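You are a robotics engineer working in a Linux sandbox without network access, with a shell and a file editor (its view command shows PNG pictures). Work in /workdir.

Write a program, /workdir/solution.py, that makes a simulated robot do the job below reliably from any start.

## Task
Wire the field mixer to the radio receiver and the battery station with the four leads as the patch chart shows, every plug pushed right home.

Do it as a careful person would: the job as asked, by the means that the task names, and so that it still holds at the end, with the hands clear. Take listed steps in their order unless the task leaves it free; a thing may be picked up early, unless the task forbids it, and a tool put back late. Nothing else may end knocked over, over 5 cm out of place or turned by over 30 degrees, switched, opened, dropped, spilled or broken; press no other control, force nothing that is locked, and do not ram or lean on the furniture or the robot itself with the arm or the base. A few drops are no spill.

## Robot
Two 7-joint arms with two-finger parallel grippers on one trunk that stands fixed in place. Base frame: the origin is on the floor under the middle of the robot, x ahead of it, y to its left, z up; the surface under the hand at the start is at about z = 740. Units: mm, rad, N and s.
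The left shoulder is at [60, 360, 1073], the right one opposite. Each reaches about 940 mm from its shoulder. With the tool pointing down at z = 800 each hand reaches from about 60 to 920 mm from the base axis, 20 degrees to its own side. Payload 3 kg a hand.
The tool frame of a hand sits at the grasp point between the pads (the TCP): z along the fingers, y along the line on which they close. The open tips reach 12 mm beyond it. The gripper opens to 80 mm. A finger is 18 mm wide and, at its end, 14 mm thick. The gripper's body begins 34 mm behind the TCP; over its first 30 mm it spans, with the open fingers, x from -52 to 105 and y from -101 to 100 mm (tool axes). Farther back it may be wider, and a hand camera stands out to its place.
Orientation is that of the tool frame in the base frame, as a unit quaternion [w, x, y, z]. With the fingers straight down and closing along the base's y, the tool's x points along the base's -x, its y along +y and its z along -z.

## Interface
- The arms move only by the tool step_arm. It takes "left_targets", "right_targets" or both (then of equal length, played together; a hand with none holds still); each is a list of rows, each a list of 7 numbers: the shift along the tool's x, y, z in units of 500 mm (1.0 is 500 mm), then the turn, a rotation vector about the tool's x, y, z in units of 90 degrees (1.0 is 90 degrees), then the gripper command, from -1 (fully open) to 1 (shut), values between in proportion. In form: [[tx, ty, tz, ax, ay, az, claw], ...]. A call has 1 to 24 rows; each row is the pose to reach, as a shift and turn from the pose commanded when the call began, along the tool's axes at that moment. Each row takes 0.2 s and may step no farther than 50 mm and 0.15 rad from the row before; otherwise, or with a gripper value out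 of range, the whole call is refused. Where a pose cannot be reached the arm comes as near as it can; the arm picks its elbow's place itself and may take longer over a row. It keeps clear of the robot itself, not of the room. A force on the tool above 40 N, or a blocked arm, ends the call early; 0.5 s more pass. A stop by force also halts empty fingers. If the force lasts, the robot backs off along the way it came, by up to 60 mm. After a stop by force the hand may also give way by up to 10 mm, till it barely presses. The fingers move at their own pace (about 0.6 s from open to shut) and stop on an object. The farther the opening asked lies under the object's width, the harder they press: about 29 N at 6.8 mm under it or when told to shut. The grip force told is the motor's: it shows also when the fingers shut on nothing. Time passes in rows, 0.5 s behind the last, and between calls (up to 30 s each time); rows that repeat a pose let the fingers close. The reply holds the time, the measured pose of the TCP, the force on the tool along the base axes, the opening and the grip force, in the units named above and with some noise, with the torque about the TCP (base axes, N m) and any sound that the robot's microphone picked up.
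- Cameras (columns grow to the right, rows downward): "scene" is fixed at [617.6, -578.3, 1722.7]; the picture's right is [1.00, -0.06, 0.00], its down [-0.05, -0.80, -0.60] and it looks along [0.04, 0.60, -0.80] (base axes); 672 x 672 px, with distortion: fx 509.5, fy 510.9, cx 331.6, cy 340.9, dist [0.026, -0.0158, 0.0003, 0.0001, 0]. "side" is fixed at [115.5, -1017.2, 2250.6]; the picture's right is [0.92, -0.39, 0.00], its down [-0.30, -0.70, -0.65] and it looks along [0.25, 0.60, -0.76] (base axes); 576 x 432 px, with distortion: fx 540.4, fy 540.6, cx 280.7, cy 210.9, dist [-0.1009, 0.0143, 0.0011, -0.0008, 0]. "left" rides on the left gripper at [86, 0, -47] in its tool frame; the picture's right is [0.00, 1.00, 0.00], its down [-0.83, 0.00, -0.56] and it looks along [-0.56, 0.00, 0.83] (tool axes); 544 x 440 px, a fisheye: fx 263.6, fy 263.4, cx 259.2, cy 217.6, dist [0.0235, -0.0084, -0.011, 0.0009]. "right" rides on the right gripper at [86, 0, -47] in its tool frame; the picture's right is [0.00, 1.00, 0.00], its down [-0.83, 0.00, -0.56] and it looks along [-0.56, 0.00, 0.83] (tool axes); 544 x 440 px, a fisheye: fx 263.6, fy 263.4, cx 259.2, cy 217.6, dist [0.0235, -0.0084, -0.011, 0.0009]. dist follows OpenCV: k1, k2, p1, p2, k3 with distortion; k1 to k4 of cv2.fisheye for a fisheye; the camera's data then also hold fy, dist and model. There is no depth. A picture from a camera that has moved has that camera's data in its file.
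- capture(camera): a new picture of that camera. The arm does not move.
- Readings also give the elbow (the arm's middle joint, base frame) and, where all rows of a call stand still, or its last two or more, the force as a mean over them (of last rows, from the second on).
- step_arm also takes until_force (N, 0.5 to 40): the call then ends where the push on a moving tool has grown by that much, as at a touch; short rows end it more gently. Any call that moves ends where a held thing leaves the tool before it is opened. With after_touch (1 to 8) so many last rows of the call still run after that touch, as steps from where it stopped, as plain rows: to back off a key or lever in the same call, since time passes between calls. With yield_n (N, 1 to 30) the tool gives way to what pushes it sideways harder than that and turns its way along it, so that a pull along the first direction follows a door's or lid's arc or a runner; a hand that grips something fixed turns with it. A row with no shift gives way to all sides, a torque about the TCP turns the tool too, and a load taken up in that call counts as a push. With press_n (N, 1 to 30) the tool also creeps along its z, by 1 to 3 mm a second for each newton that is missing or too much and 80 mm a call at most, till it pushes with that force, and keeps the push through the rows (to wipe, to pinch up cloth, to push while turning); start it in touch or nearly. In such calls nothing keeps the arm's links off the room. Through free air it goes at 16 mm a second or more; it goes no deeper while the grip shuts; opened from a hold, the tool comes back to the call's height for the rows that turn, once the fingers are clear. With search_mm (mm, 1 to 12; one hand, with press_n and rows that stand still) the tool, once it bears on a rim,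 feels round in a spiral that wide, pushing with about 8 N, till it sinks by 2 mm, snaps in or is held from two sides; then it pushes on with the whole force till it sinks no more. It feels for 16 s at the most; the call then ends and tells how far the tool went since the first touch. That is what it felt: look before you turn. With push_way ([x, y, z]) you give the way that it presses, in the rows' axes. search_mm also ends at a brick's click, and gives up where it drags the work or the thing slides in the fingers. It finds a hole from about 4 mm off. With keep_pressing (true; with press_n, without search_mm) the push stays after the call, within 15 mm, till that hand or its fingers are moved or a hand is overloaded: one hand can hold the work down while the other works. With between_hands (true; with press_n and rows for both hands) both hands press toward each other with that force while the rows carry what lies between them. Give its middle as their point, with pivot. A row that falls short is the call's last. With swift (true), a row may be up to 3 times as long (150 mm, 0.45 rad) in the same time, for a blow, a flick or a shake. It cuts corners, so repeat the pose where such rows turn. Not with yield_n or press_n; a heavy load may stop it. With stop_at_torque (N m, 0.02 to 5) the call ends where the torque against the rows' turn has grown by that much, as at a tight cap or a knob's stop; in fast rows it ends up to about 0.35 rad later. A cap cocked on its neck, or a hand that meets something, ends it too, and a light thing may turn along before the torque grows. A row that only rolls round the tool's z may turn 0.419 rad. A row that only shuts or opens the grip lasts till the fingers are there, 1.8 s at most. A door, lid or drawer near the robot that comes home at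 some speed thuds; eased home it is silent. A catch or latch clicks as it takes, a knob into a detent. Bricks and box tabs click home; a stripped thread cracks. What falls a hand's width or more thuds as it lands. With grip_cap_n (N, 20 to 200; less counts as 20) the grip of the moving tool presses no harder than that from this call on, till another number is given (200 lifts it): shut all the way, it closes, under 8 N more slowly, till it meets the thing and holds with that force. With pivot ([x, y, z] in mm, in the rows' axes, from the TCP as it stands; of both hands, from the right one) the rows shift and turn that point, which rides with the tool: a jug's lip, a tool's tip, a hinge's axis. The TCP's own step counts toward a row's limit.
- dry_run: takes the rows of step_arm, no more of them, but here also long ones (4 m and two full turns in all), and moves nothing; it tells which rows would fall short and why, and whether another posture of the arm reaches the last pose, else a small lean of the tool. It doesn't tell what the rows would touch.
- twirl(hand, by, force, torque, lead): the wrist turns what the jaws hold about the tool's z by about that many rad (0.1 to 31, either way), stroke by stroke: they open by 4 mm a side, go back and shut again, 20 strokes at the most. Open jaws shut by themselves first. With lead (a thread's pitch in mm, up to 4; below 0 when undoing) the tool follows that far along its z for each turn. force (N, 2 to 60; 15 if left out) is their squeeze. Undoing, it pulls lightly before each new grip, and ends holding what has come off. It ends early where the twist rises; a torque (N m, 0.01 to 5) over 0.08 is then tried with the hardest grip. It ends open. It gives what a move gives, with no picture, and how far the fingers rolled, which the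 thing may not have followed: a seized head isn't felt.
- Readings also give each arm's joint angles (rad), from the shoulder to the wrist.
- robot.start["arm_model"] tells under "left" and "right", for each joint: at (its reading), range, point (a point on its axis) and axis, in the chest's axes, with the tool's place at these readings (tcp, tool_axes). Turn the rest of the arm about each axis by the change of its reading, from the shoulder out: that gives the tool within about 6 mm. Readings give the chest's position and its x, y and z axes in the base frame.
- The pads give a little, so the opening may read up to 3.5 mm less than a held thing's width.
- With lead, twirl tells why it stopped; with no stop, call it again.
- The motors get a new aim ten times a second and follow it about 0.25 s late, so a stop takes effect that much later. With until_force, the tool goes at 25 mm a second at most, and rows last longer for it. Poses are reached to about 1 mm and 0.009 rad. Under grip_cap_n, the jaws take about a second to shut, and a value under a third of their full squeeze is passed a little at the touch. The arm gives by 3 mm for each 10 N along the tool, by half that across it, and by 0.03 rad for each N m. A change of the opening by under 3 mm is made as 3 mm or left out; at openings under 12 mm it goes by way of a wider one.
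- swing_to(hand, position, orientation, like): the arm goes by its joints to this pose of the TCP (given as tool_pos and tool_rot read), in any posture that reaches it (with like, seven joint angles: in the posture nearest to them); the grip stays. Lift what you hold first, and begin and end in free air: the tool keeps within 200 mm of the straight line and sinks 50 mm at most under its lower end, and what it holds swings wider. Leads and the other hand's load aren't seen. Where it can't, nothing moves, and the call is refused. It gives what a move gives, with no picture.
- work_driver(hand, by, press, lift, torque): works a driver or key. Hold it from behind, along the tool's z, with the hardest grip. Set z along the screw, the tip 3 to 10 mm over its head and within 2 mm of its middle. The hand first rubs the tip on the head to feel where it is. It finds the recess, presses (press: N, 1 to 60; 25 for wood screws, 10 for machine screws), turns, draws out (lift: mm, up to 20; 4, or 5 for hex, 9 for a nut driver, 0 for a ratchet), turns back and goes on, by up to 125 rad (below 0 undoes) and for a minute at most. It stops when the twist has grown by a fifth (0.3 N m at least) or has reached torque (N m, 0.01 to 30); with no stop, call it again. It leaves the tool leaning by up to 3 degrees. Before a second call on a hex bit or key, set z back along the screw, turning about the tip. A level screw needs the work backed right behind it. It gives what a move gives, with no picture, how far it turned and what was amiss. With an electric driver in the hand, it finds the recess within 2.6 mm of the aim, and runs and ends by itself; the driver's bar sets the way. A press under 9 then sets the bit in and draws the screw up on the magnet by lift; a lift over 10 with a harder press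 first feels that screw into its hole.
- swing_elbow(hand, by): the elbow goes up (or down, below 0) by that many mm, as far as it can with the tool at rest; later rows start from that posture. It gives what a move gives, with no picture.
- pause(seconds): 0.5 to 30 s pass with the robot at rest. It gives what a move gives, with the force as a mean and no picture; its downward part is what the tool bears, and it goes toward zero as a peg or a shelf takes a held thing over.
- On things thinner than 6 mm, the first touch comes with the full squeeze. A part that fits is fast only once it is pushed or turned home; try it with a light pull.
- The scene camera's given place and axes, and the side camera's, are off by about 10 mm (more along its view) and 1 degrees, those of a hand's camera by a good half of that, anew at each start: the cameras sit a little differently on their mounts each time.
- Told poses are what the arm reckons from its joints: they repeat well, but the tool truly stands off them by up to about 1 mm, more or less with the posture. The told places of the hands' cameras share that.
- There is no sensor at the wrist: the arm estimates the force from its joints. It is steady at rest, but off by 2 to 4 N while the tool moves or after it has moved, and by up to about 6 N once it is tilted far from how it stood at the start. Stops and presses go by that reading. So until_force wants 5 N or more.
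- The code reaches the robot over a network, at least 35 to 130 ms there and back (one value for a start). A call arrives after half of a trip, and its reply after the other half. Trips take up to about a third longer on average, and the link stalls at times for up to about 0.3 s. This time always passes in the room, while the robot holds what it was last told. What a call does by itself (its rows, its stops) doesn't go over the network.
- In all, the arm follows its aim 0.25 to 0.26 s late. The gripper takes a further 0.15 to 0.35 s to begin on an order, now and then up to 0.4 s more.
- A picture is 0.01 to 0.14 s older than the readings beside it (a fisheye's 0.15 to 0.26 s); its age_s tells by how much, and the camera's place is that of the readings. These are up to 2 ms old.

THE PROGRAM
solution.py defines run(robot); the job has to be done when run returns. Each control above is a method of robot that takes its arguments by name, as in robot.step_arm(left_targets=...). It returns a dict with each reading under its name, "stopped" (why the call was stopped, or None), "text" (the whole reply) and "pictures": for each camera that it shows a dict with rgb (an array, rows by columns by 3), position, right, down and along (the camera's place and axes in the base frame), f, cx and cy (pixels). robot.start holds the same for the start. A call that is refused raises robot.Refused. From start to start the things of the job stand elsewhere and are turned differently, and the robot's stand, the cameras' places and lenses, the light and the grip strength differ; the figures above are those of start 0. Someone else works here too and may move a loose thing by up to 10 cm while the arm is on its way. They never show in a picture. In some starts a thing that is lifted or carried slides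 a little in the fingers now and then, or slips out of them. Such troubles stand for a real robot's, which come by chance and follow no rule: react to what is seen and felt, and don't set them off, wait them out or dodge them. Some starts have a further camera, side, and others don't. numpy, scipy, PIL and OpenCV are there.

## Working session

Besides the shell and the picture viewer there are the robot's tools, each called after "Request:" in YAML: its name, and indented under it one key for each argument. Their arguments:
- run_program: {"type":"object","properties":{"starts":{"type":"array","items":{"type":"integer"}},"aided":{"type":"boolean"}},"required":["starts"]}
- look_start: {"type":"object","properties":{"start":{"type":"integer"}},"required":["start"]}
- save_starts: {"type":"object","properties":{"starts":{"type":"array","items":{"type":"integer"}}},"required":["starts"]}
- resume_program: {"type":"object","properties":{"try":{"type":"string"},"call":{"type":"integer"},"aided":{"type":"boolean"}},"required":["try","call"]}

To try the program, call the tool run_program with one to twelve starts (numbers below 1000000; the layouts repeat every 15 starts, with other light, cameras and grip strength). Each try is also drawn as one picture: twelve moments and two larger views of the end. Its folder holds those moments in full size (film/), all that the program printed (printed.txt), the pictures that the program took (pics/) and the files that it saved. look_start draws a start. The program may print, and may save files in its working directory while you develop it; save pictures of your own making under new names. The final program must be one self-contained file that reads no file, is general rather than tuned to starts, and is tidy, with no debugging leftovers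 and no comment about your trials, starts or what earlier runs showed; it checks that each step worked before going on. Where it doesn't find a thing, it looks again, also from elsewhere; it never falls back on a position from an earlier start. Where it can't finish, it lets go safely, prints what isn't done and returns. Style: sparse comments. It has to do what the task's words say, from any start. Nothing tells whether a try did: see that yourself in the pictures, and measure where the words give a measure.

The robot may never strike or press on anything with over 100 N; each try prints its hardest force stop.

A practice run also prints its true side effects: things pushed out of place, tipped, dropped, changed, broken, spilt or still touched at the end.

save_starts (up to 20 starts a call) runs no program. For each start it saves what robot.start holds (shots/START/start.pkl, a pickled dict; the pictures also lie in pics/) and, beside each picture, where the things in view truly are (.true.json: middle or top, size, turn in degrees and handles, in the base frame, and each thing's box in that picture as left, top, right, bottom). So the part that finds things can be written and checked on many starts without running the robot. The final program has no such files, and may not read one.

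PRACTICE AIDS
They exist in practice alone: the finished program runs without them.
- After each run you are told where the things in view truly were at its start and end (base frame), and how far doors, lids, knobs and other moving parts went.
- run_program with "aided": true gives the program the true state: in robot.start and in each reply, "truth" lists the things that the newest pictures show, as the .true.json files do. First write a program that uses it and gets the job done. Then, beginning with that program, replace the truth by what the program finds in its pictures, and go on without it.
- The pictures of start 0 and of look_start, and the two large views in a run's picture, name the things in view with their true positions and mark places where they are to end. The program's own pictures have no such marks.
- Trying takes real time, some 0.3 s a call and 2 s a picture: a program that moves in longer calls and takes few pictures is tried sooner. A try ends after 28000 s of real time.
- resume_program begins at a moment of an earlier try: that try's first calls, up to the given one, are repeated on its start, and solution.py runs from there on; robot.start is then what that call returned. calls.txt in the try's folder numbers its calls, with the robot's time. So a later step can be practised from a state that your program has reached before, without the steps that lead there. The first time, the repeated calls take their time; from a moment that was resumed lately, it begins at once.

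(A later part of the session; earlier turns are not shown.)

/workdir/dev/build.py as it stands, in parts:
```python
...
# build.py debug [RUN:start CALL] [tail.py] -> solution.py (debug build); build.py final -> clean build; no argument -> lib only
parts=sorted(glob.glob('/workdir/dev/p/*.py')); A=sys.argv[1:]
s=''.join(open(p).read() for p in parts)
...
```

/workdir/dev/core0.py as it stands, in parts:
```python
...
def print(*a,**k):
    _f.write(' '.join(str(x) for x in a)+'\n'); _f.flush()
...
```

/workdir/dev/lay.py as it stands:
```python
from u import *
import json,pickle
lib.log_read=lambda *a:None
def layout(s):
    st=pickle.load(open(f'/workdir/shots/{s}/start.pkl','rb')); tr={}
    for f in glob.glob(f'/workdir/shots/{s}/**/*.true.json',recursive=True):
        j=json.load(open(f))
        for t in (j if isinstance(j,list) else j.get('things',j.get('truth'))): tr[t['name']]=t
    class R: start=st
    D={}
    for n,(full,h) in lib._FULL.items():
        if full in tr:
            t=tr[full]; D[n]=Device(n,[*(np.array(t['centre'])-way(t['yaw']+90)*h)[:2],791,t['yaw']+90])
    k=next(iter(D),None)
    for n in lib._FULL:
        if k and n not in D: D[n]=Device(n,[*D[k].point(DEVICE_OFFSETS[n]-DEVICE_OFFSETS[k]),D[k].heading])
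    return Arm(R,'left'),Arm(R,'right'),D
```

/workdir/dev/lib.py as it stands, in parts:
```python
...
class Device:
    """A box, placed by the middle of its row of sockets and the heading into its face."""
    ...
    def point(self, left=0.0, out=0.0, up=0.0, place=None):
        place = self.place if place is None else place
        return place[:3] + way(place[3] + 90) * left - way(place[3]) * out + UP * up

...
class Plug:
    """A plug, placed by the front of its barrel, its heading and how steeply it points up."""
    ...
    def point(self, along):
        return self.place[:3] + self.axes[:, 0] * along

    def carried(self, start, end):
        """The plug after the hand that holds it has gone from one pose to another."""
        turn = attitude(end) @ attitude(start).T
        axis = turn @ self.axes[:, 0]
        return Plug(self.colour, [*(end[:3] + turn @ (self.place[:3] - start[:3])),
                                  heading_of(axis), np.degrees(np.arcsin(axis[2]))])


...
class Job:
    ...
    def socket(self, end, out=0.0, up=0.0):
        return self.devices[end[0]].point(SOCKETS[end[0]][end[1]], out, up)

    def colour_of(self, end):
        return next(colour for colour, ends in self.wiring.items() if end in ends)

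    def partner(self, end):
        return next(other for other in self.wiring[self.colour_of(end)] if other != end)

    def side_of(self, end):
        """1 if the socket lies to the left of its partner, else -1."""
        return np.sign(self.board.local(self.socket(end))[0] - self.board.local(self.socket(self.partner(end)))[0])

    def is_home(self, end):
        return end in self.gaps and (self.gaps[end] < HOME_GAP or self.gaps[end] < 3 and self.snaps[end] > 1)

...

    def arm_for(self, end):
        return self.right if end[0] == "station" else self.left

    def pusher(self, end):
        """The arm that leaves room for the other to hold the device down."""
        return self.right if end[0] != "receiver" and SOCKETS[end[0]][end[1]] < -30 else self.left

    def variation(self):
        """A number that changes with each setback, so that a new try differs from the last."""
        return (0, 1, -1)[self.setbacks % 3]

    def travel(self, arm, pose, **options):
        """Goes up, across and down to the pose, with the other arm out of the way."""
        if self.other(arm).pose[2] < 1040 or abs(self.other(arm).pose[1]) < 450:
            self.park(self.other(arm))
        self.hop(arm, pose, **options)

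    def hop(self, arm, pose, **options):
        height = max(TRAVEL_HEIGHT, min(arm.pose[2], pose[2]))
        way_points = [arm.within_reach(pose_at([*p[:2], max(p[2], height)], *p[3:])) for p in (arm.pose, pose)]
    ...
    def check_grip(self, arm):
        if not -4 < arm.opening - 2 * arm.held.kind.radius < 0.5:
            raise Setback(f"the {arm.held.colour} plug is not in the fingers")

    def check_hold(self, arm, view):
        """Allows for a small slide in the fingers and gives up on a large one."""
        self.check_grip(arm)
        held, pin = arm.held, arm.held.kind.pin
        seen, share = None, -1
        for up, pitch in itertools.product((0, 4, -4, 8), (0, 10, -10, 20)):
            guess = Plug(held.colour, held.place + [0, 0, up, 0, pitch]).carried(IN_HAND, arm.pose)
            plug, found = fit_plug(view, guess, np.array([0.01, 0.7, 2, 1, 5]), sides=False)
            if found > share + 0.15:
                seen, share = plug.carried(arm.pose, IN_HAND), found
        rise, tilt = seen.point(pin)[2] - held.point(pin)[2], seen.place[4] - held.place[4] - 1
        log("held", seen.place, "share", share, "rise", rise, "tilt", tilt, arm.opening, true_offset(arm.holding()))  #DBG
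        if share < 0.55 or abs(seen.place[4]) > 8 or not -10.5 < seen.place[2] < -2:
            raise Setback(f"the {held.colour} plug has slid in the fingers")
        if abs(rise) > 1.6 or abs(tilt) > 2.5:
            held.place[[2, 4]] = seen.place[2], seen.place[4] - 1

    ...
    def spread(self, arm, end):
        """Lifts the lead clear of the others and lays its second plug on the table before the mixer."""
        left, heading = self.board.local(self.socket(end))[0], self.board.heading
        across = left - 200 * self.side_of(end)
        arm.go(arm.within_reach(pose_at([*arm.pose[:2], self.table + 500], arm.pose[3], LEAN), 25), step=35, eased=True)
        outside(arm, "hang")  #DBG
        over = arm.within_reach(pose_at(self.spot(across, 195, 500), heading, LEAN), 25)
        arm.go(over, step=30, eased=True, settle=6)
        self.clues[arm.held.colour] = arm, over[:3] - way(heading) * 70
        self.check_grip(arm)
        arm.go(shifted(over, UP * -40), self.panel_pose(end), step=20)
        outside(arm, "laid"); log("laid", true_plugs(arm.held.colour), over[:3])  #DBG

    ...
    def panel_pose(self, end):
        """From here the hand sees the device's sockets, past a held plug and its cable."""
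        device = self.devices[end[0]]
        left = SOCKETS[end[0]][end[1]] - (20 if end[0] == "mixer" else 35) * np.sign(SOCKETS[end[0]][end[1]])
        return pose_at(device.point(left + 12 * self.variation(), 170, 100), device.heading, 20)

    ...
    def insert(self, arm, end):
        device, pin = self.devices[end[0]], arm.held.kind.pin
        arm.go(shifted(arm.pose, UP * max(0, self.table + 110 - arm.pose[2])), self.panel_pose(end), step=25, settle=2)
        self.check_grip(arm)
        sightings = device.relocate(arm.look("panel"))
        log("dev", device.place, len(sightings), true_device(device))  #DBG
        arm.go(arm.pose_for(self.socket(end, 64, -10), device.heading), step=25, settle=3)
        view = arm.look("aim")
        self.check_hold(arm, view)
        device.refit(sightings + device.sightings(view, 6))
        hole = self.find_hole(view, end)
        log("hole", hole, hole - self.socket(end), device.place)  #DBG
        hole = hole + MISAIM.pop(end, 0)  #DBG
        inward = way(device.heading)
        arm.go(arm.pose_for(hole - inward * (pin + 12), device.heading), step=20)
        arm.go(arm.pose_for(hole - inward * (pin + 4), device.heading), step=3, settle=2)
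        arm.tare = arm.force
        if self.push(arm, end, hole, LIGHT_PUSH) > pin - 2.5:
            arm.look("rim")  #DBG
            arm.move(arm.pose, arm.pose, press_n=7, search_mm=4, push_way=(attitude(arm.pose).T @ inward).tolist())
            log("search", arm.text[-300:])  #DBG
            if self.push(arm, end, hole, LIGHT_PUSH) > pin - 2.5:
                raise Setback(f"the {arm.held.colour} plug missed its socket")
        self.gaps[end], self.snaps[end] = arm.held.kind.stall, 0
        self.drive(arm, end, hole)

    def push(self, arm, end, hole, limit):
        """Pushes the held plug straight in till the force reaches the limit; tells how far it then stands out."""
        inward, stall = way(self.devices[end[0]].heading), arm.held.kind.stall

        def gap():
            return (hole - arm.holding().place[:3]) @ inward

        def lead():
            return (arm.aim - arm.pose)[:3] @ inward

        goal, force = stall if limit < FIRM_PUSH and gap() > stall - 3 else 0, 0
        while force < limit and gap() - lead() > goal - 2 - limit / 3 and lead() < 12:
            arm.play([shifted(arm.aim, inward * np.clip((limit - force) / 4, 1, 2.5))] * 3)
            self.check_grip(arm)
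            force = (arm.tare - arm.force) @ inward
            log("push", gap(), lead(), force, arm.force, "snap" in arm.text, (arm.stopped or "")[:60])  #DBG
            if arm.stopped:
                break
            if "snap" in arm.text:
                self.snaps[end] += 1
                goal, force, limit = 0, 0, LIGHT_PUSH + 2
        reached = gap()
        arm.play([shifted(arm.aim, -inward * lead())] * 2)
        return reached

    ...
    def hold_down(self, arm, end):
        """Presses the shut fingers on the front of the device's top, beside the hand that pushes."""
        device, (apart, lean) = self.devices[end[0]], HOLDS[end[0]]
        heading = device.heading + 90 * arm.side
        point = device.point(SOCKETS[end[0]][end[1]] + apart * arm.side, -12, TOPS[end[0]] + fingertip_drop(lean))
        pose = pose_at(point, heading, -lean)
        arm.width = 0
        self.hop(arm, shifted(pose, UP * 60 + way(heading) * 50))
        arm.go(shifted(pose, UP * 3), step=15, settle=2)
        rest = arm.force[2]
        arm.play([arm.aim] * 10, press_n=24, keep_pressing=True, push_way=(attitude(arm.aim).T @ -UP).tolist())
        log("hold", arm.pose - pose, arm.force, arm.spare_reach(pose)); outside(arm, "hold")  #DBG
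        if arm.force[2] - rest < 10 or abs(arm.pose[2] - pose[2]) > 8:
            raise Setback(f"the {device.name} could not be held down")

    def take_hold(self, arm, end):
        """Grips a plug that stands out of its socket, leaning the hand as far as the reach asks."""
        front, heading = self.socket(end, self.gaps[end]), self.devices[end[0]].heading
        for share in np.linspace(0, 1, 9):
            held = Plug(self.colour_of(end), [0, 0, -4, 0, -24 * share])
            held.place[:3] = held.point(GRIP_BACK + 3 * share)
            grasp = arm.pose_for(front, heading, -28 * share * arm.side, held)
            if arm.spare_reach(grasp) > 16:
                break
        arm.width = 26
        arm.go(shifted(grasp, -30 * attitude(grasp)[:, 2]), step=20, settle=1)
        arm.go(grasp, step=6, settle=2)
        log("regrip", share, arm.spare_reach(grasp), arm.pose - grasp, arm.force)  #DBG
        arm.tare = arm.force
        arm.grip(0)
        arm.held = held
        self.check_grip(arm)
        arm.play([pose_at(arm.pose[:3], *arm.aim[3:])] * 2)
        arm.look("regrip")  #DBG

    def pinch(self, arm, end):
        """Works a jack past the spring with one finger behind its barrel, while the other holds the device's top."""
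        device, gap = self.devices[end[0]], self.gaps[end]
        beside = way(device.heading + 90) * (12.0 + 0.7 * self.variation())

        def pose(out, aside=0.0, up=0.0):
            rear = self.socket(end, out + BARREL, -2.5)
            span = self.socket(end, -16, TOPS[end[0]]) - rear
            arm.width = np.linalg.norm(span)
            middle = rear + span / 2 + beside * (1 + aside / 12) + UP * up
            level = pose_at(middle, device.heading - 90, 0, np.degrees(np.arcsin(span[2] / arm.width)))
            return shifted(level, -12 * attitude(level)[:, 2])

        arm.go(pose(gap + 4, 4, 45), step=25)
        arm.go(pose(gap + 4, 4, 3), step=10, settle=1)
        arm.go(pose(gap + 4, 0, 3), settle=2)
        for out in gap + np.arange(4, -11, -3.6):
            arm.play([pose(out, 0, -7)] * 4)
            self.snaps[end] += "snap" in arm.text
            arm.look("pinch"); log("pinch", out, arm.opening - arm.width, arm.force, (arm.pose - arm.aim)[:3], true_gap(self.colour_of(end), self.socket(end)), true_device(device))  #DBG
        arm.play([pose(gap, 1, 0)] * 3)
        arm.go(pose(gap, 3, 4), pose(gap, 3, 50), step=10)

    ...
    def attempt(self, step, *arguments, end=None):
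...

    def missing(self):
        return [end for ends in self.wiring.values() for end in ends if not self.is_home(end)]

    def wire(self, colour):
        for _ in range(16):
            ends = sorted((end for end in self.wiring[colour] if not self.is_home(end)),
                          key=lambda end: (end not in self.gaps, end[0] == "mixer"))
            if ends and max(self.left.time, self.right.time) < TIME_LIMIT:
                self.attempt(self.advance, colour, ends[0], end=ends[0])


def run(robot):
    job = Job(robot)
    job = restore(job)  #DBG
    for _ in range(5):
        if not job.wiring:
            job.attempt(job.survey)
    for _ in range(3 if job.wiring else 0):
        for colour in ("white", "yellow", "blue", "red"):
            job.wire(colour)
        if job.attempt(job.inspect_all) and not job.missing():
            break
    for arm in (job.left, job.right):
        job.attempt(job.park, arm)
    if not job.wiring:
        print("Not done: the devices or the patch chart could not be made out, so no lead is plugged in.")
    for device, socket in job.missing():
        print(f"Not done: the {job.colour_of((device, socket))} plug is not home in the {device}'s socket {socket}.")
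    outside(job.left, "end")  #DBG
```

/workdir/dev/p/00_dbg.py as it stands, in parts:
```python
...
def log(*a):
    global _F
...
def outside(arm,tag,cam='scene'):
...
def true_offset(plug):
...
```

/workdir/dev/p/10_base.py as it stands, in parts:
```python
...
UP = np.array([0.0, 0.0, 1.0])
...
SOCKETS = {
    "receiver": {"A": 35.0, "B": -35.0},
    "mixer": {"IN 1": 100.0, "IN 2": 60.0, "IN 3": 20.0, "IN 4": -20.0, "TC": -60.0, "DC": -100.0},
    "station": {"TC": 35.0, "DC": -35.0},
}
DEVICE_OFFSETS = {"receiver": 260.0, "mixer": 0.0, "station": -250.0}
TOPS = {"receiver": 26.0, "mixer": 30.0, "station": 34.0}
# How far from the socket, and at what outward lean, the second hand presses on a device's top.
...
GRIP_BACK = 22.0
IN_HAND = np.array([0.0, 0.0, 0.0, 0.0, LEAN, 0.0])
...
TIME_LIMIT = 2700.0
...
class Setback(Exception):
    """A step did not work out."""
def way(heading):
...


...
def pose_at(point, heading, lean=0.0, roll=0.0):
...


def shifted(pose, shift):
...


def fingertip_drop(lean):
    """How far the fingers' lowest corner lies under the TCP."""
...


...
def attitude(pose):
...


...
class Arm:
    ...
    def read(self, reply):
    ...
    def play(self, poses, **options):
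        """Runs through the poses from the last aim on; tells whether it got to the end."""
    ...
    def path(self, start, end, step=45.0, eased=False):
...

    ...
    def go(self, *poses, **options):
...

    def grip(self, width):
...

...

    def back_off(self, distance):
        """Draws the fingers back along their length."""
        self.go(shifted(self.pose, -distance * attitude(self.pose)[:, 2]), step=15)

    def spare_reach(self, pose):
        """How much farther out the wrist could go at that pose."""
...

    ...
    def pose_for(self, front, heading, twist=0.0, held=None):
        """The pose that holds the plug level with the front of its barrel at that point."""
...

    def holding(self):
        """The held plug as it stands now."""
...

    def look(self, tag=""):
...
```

View /workdir/dev/a.png

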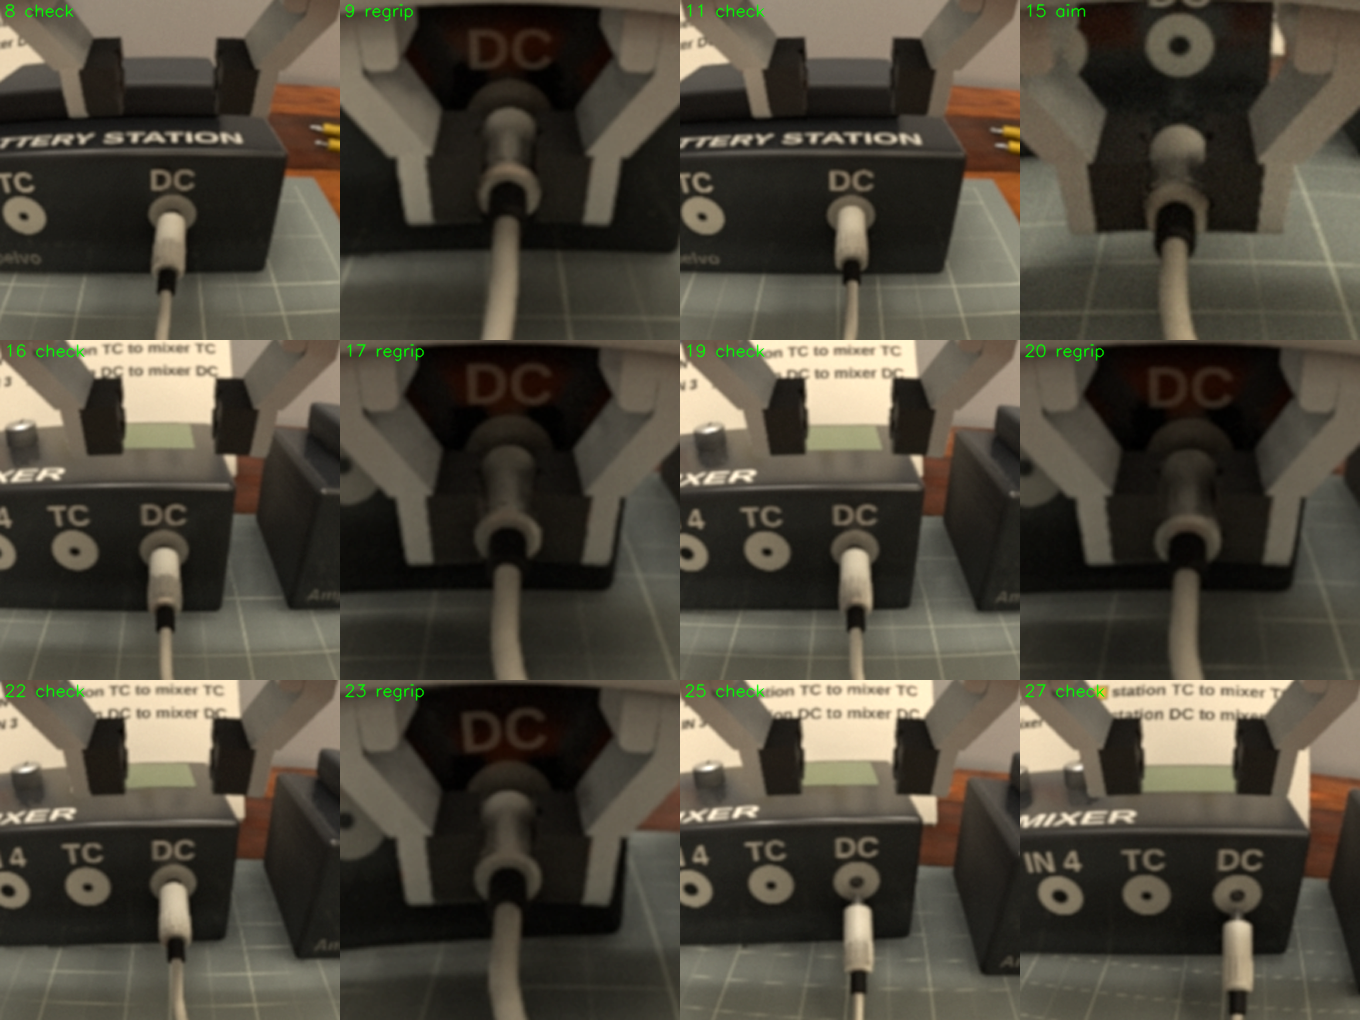

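```bash
cd /workdir/dev; grep "^# (\[\|^# first" ../runs/02[23]_start31/dbg.txt | cut -c1-140 | head -12; cat > ed.py <<'EOF'
def sub(path, old, new):
    s=open(path).read(); assert s.count(old)==1,(path,old,s.count(old)); open(path,'w').write(s.replace(old,new))
def cut(path, a, b, new):
    s=open(path).read(); i=s.index(a); j=s.index(b,i); open(path,'w').write(s[:i]+new+s[j:])
D,B,R,C,P,J=['/workdir/dev/p/'+n+'.py' for n in('00_dbg','10_base','20_rings','30_chart','40_plugs','50_job')]
EOF
python - <<'EOF'
from ed import *
sub(B,'"mixer": 30.0, "station": 34.0','"mixer": 34.0, "station": 34.0')
sub(B,'''    def back_off(''','''    def exerted(self):
        return self.tare - self.force

    def press(self, wanted, steer=True):
        """Takes a small step towards exerting that force. Steering undoes the side load of the arm's uneven give."""
        along = wanted / np.linalg.norm(wanted)
        lacking = wanted - self.exerted()
        aside = lacking - along * (lacking @ along)
        aside *= steer * np.clip(1 - 1 / (np.linalg.norm(aside) + 1e-9), 0, 1)
        return self.play([shifted(self.aim, along * np.clip(lacking @ along / 4, 1, 2.5) + np.clip(aside / 4, -1, 1))] * 3)

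    def back_off(''')
cut(J,'    def arm_for(','    def variation(','''    def pusher(self, end):
        """The arm that leaves room for the other to hold the device down."""
        return self.right if end[0] != "receiver" and SOCKETS[end[0]][end[1]] < -30 else self.left

    def twist_for(self, arm, end):
        """How far the hand has to roll about a plug to reach that socket with it, or None if it can't."""
        held = Plug("white", [GRIP_BACK, 0, -7, 0, 0])
        for twist in range(0, -36 * arm.side, -5 * arm.side):
            if arm.spare_reach(arm.pose_for(self.socket(end), self.devices[end[0]].heading, twist, held)) > 28 - abs(twist) * 0.6:
                return twist
        return None

    def arm_for(self, end):
        return self.left if self.twist_for(self.pusher(end), end) is None else self.pusher(end)

''')
sub(J,'''        arm.go(shifted(arm.pose, UP * max(0, self.table + 110 - arm.pose[2])), self.panel_pose(end), step=25, settle=2)
        self.check_grip(arm)
''','''        twist = self.twist_for(arm, end) or 0
        arm.go(shifted(arm.pose, UP * max(0, self.table + 110 - arm.pose[2])), self.panel_pose(end), step=25, settle=2)
        self.check_grip(arm)
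''')
sub(J,'''        arm.go(arm.pose_for(self.socket(end, 64, -10), device.heading), step=25, settle=3)
''','''        below = way(device.heading + 90) * np.sin(np.radians(twist)) - UP * np.cos(np.radians(twist))
        arm.go(arm.pose_for(self.socket(end, 64) + 10 * below, device.heading, twist), step=25, settle=3)
''')
sub(J,'(pin + 12), device.heading)','(pin + 12), device.heading, twist)')
sub(J,'(pin + 4), device.heading)','(pin + 4), device.heading, twist)')
sub(J,'''            arm.play([shifted(arm.aim, inward * np.clip((limit - force) / 4, 1, 2.5))] * 3)
            self.check_grip(arm)
            force = (arm.tare - arm.force) @ inward
            log("push", gap(), lead(), force, arm.force,''','''            arm.press(inward * limit, steer=arm.exerted() @ inward > 3.5)
            self.check_grip(arm)
            force = arm.exerted() @ inward
            log("push", gap(), lead(), force, arm.exerted(), (arm.aim - arm.pose)[:3],''')
sub(J,'''        arm.play([shifted(arm.aim, -inward * lead())] * 2)
''','''        arm.play([pose_at(arm.pose[:3] + inward * 0.5, *arm.aim[3:])] * 2)
''')
sub(J,'TOPS[end[0]] + fingertip_drop(lean))','TOPS[end[0]] + fingertip_drop(lean) - 2)')
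cut(J,'        rest = arm.force[2]','    def take_hold(','''        arm.tare = arm.force
        arm.play(arm.path(arm.aim, shifted(pose, -UP * 7), step=1))
        for _ in range(8):
            if arm.stopped or arm.exerted()[2] < -22:
                break
            arm.press(-UP * 26 - way(device.heading) * 4)
        log("hold", arm.pose - pose, arm.exerted(), (arm.aim - arm.pose)[:3], arm.spare_reach(pose)); outside(arm, "hold")  #DBG
        if arm.exerted()[2] > -12 or abs(arm.pose[2] - pose[2]) > 8:
            raise Setback(f"the {device.name} could not be held down")

''')
cut(J,'    def take_hold(','    def pinch(','''    def take_hold(self, arm, end):
        """Grips a plug that droops out of its socket, leaning as far as the reach asks, and sets it level."""
        colour, gap, heading = self.colour_of(end), self.gaps[end], self.devices[end[0]].heading
        front = self.socket(end, gap)
        for share in np.linspace(0, 1, 9):
            held, twist = Plug(colour, [0, 0, -3, 0, -24 * share]), -28 * share * arm.side
            held.place[:3] = held.point(GRIP_BACK + 3 * share)
            grasp = arm.pose_for(front, heading, twist, held)
            if arm.spare_reach(grasp) > 16:
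                break
        arm.width = 26
        arm.go(shifted(grasp, -30 * attitude(grasp)[:, 2]), step=20, settle=1)
        arm.go(grasp, step=6, settle=2)
        log("regrip", share, arm.spare_reach(grasp), arm.pose - grasp, arm.force)  #DBG
        arm.tare = arm.force
        arm.grip(0)
        plug = Plug(colour, [*self.socket(end), heading, 14 / max(held.kind.pin - gap, 3)])
        plug.place[:3] = plug.point(-gap)
        arm.held = plug.carried(arm.pose, IN_HAND)
        self.check_grip(arm)
        arm.play([arm.pose_for(front, heading, twist)] * 3)
        arm.look("regrip"); log("levelled", arm.exerted(), true_offset(arm.holding()))  #DBG

''')
sub(J,'''key=lambda end: (end not in self.gaps, end[0] == "mixer"))''','''key=lambda end: (end not in self.gaps, self.arm_for(end) is self.left, end[0] == "mixer"))''')
sub(J,'''        if abs(rise) > 1.6 or abs(tilt) > 2.5:
            held.place[[2, 4]] = seen.place[2], seen.place[4] - 1''','''        if abs(rise - 0.8) > 1.8 or abs(tilt) > 3:
            held.place[[2, 4]] = seen.place[2] - 0.5, seen.place[4] - 1''')
sub(J,'-10.5 < seen.place[2]','-11.5 < seen.place[2]')
EOF
python build.py debug 14:31 41; python - <<'EOF'
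from lay import *
L,R,_=layout(0)
class RR: Refused=Exception
for name,(x,y) in dict(l10=(760,272),l9=(769,230),l1=(739,206),l0=(684,211),mid=(725,245)).items():
    j=Job.__new__(Job); j.left,j.right=L,R
    m=Device('mixer',[x,y,791,0]); j.devices={n:Device(n,[*m.point(o),0]) for n,o in DEVICE_OFFSETS.items()}
    print(name,[(e,j.arm_for(e).name,j.twist_for(j.pusher(e),e)) for e in[('mixer','TC'),('mixer','DC'),('station','TC'),('station','DC'),('receiver','A')]])
EOF
```

```text
../runs/022_start31/dbg.txt:# first 0.50 0.20 [-0.1  0.5 -0.9] False
../runs/022_start31/dbg.txt:# first 2.00 1.64 [-3.1 -1.3 -0.2] False
../runs/022_start31/dbg.txt:# first 3.50 2.34 [-4.7 -1.9 -0.1] False
../runs/022_start31/dbg.txt:# first 5.00 3.23 [-9.3 -3.6  1.1] False
../runs/022_start31/dbg.txt:# first 6.50 4.53 [-8.  -2.6  1. ] False
../runs/022_start31/dbg.txt:# first 8.00 5.23 [-10.   -2.9   1.5] False
../runs/022_start31/dbg.txt:# first 9.50 6.11 [-11.9  -3.6   2. ] False
../runs/022_start31/dbg.txt:# first 0.50 0.30 [-0.4  1.6 -1.5] False
../runs/022_start31/dbg.txt:# first 2.00 1.28 [-4.1 -0.3 -0.3] False
../runs/022_start31/dbg.txt:# first 3.50 2.88 [-2.5 -0.8 -0.3] False
../runs/022_start31/dbg.txt:# first 5.00 3.78 [-4.5 -0.9  0. ] False
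../runs/022_start31/dbg.txt:# first 6.50 4.88 [-5.7 -1.7  0.3] False
l10 [(('mixer', 'TC'), 'left', None), (('mixer', 'DC'), 'right', 30), (('station', 'TC'), 'left', 0), (('station', 'DC'), 'right', 0), (('receiver', 'A'), 'left', 0)]
l9 [(('mixer', 'TC'), 'right', 35), (('mixer', 'DC'), 'right', 25), (('station', 'TC'), 'left', 0), (('station', 'DC'), 'right', 0), (('receiver', 'A'), 'left', 0)]
l1 [(('mixer', 'TC'), 'right', 15), (('mixer', 'DC'), 'right', 5), (('station', 'TC'), 'left', 0), (('station', 'DC'), 'right', 0), (('receiver', 'A'), 'left', 0)]
l0 [(('mixer', 'TC'), 'right', 0), (('mixer', 'DC'), 'right', 0), (('station', 'TC'), 'left', 0), (('station', 'DC'), 'right', 0), (('receiver', 'A'), 'left', 0)]
mid [(('mixer', 'TC'), 'right', 20), (('mixer', 'DC'), 'right', 10), (('station', 'TC'), 'left', 0), (('station', 'DC'), 'right', 0), (('receiver', 'A'), 'left', 0)]
```

```bash
cd /workdir/dev; python - <<'EOF'
from ed import *
sub(J,'> 28 - abs(twist) * 0.6','> 20 - abs(twist) * 0.4')
sub(J,'''        across = left - 200 * self.side_of(end)
''','''        across = left + 100 if end == ORDER[0] else left - 200 * self.side_of(end)
''')
sub(B,'TOPS = {','''# In this order a hand that is rolled for reach finds no plug in its way.
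ORDER = [("mixer", "TC"), ("mixer", "DC"), ("station", "DC"), ("station", "TC"), ("receiver", "B"), ("receiver", "A")]
TOPS = {''')
cut(J,'    def missing(','def run(','''    def missing(self):
        """The sockets that still want a plug home, in the order of work."""
        order = [(end, self.partner(end)) if end[0] == "receiver" else (end,) for end in ORDER if self.wiring]
        return [end for ends in order for end in ends if not self.is_home(end)]

    def wire(self, end):
        for _ in range(9):
            if not self.is_home(end) and max(self.left.time, self.right.time) < TIME_LIMIT:
                self.attempt(self.advance, self.colour_of(end), end, end=end)


''')
sub(J,'''        for colour in ("white", "yellow", "blue", "red"):
            job.wire(colour)
''','''        for end in job.missing():
            job.wire(end)
''')
EOF
python build.py debug 14:31 41
```

```text
(no output)
```

Request:
resume_program:
  try: "runs/014_start31"
  call: 41
  aided: true

```text
start 31: the program ran to its end; ended at 1317 s after 864 calls; force stops 8, the hardest at 40 N; side effects: none; picture: runs/028_start31/film.png
truly, at the start (base frame, mm): red lead middle [669.0, 849.0, 743.0]; red plug middle [667.0, 717.0, 747.0], turned 4.0 degrees; red plug middle [708.0, 722.0, 747.0], turned 8.0 degrees; blue lead middle [572.0, 807.0, 743.0]; blue plug middle [581.0, 667.0, 747.0], turned 4.0 degrees; blue plug middle [628.0, 695.0, 747.0], turned 7.0 degrees; yellow lead middle [882.0, -381.0, 743.0]; yellow plug middle [896.0, -257.0, 746.0], turned 165.0 degrees; yellow plug middle [936.0, -268.0, 746.0], turned 165.0 degrees; white lead middle [790.0, -412.0, 743.0]; white plug middle [724.0, -308.0, 746.0], turned -157.0 degrees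; white plug middle [763.0, -292.0, 746.0], turned -157.0 degrees
truly, at the end (base frame, mm): red lead middle [631.0, 403.0, 774.0]; red plug middle [757.0, 503.0, 791.0], turned 87.0 degrees; red plug middle [730.0, 306.0, 791.0], turned 94.0 degrees; blue lead middle [630.0, 331.0, 772.0]; blue plug middle [752.0, 433.0, 791.0], turned 86.0 degrees; blue plug middle [739.0, 226.0, 791.0], turned 86.0 degrees; yellow lead middle [608.0, 79.0, 768.0]; yellow plug middle [727.0, 147.0, 791.0], turned 86.0 degrees; yellow plug middle [719.0, -7.0, 791.0], turned 84.0 degrees; white lead middle [607.0, 27.0, 768.0]; white plug middle [722.0, 107.0, 791.0], turned 81.0 degrees; white plug middle [711.0, -77.0, 790.0], turned 66.0 degrees; field mixer middle [792.0, 204.0, 793.0], turned -93.0 degrees; work board middle [706.0, 208.0, 745.0], turned -93.0 degrees; radio receiver middle [808.0, 459.0, 826.0], turned -94.0 degrees; patch chart middle [1023.0, 240.0, 873.0], turned -89.0 degrees
Setback: the yellow plug is not in the fingers.
debug cap
```

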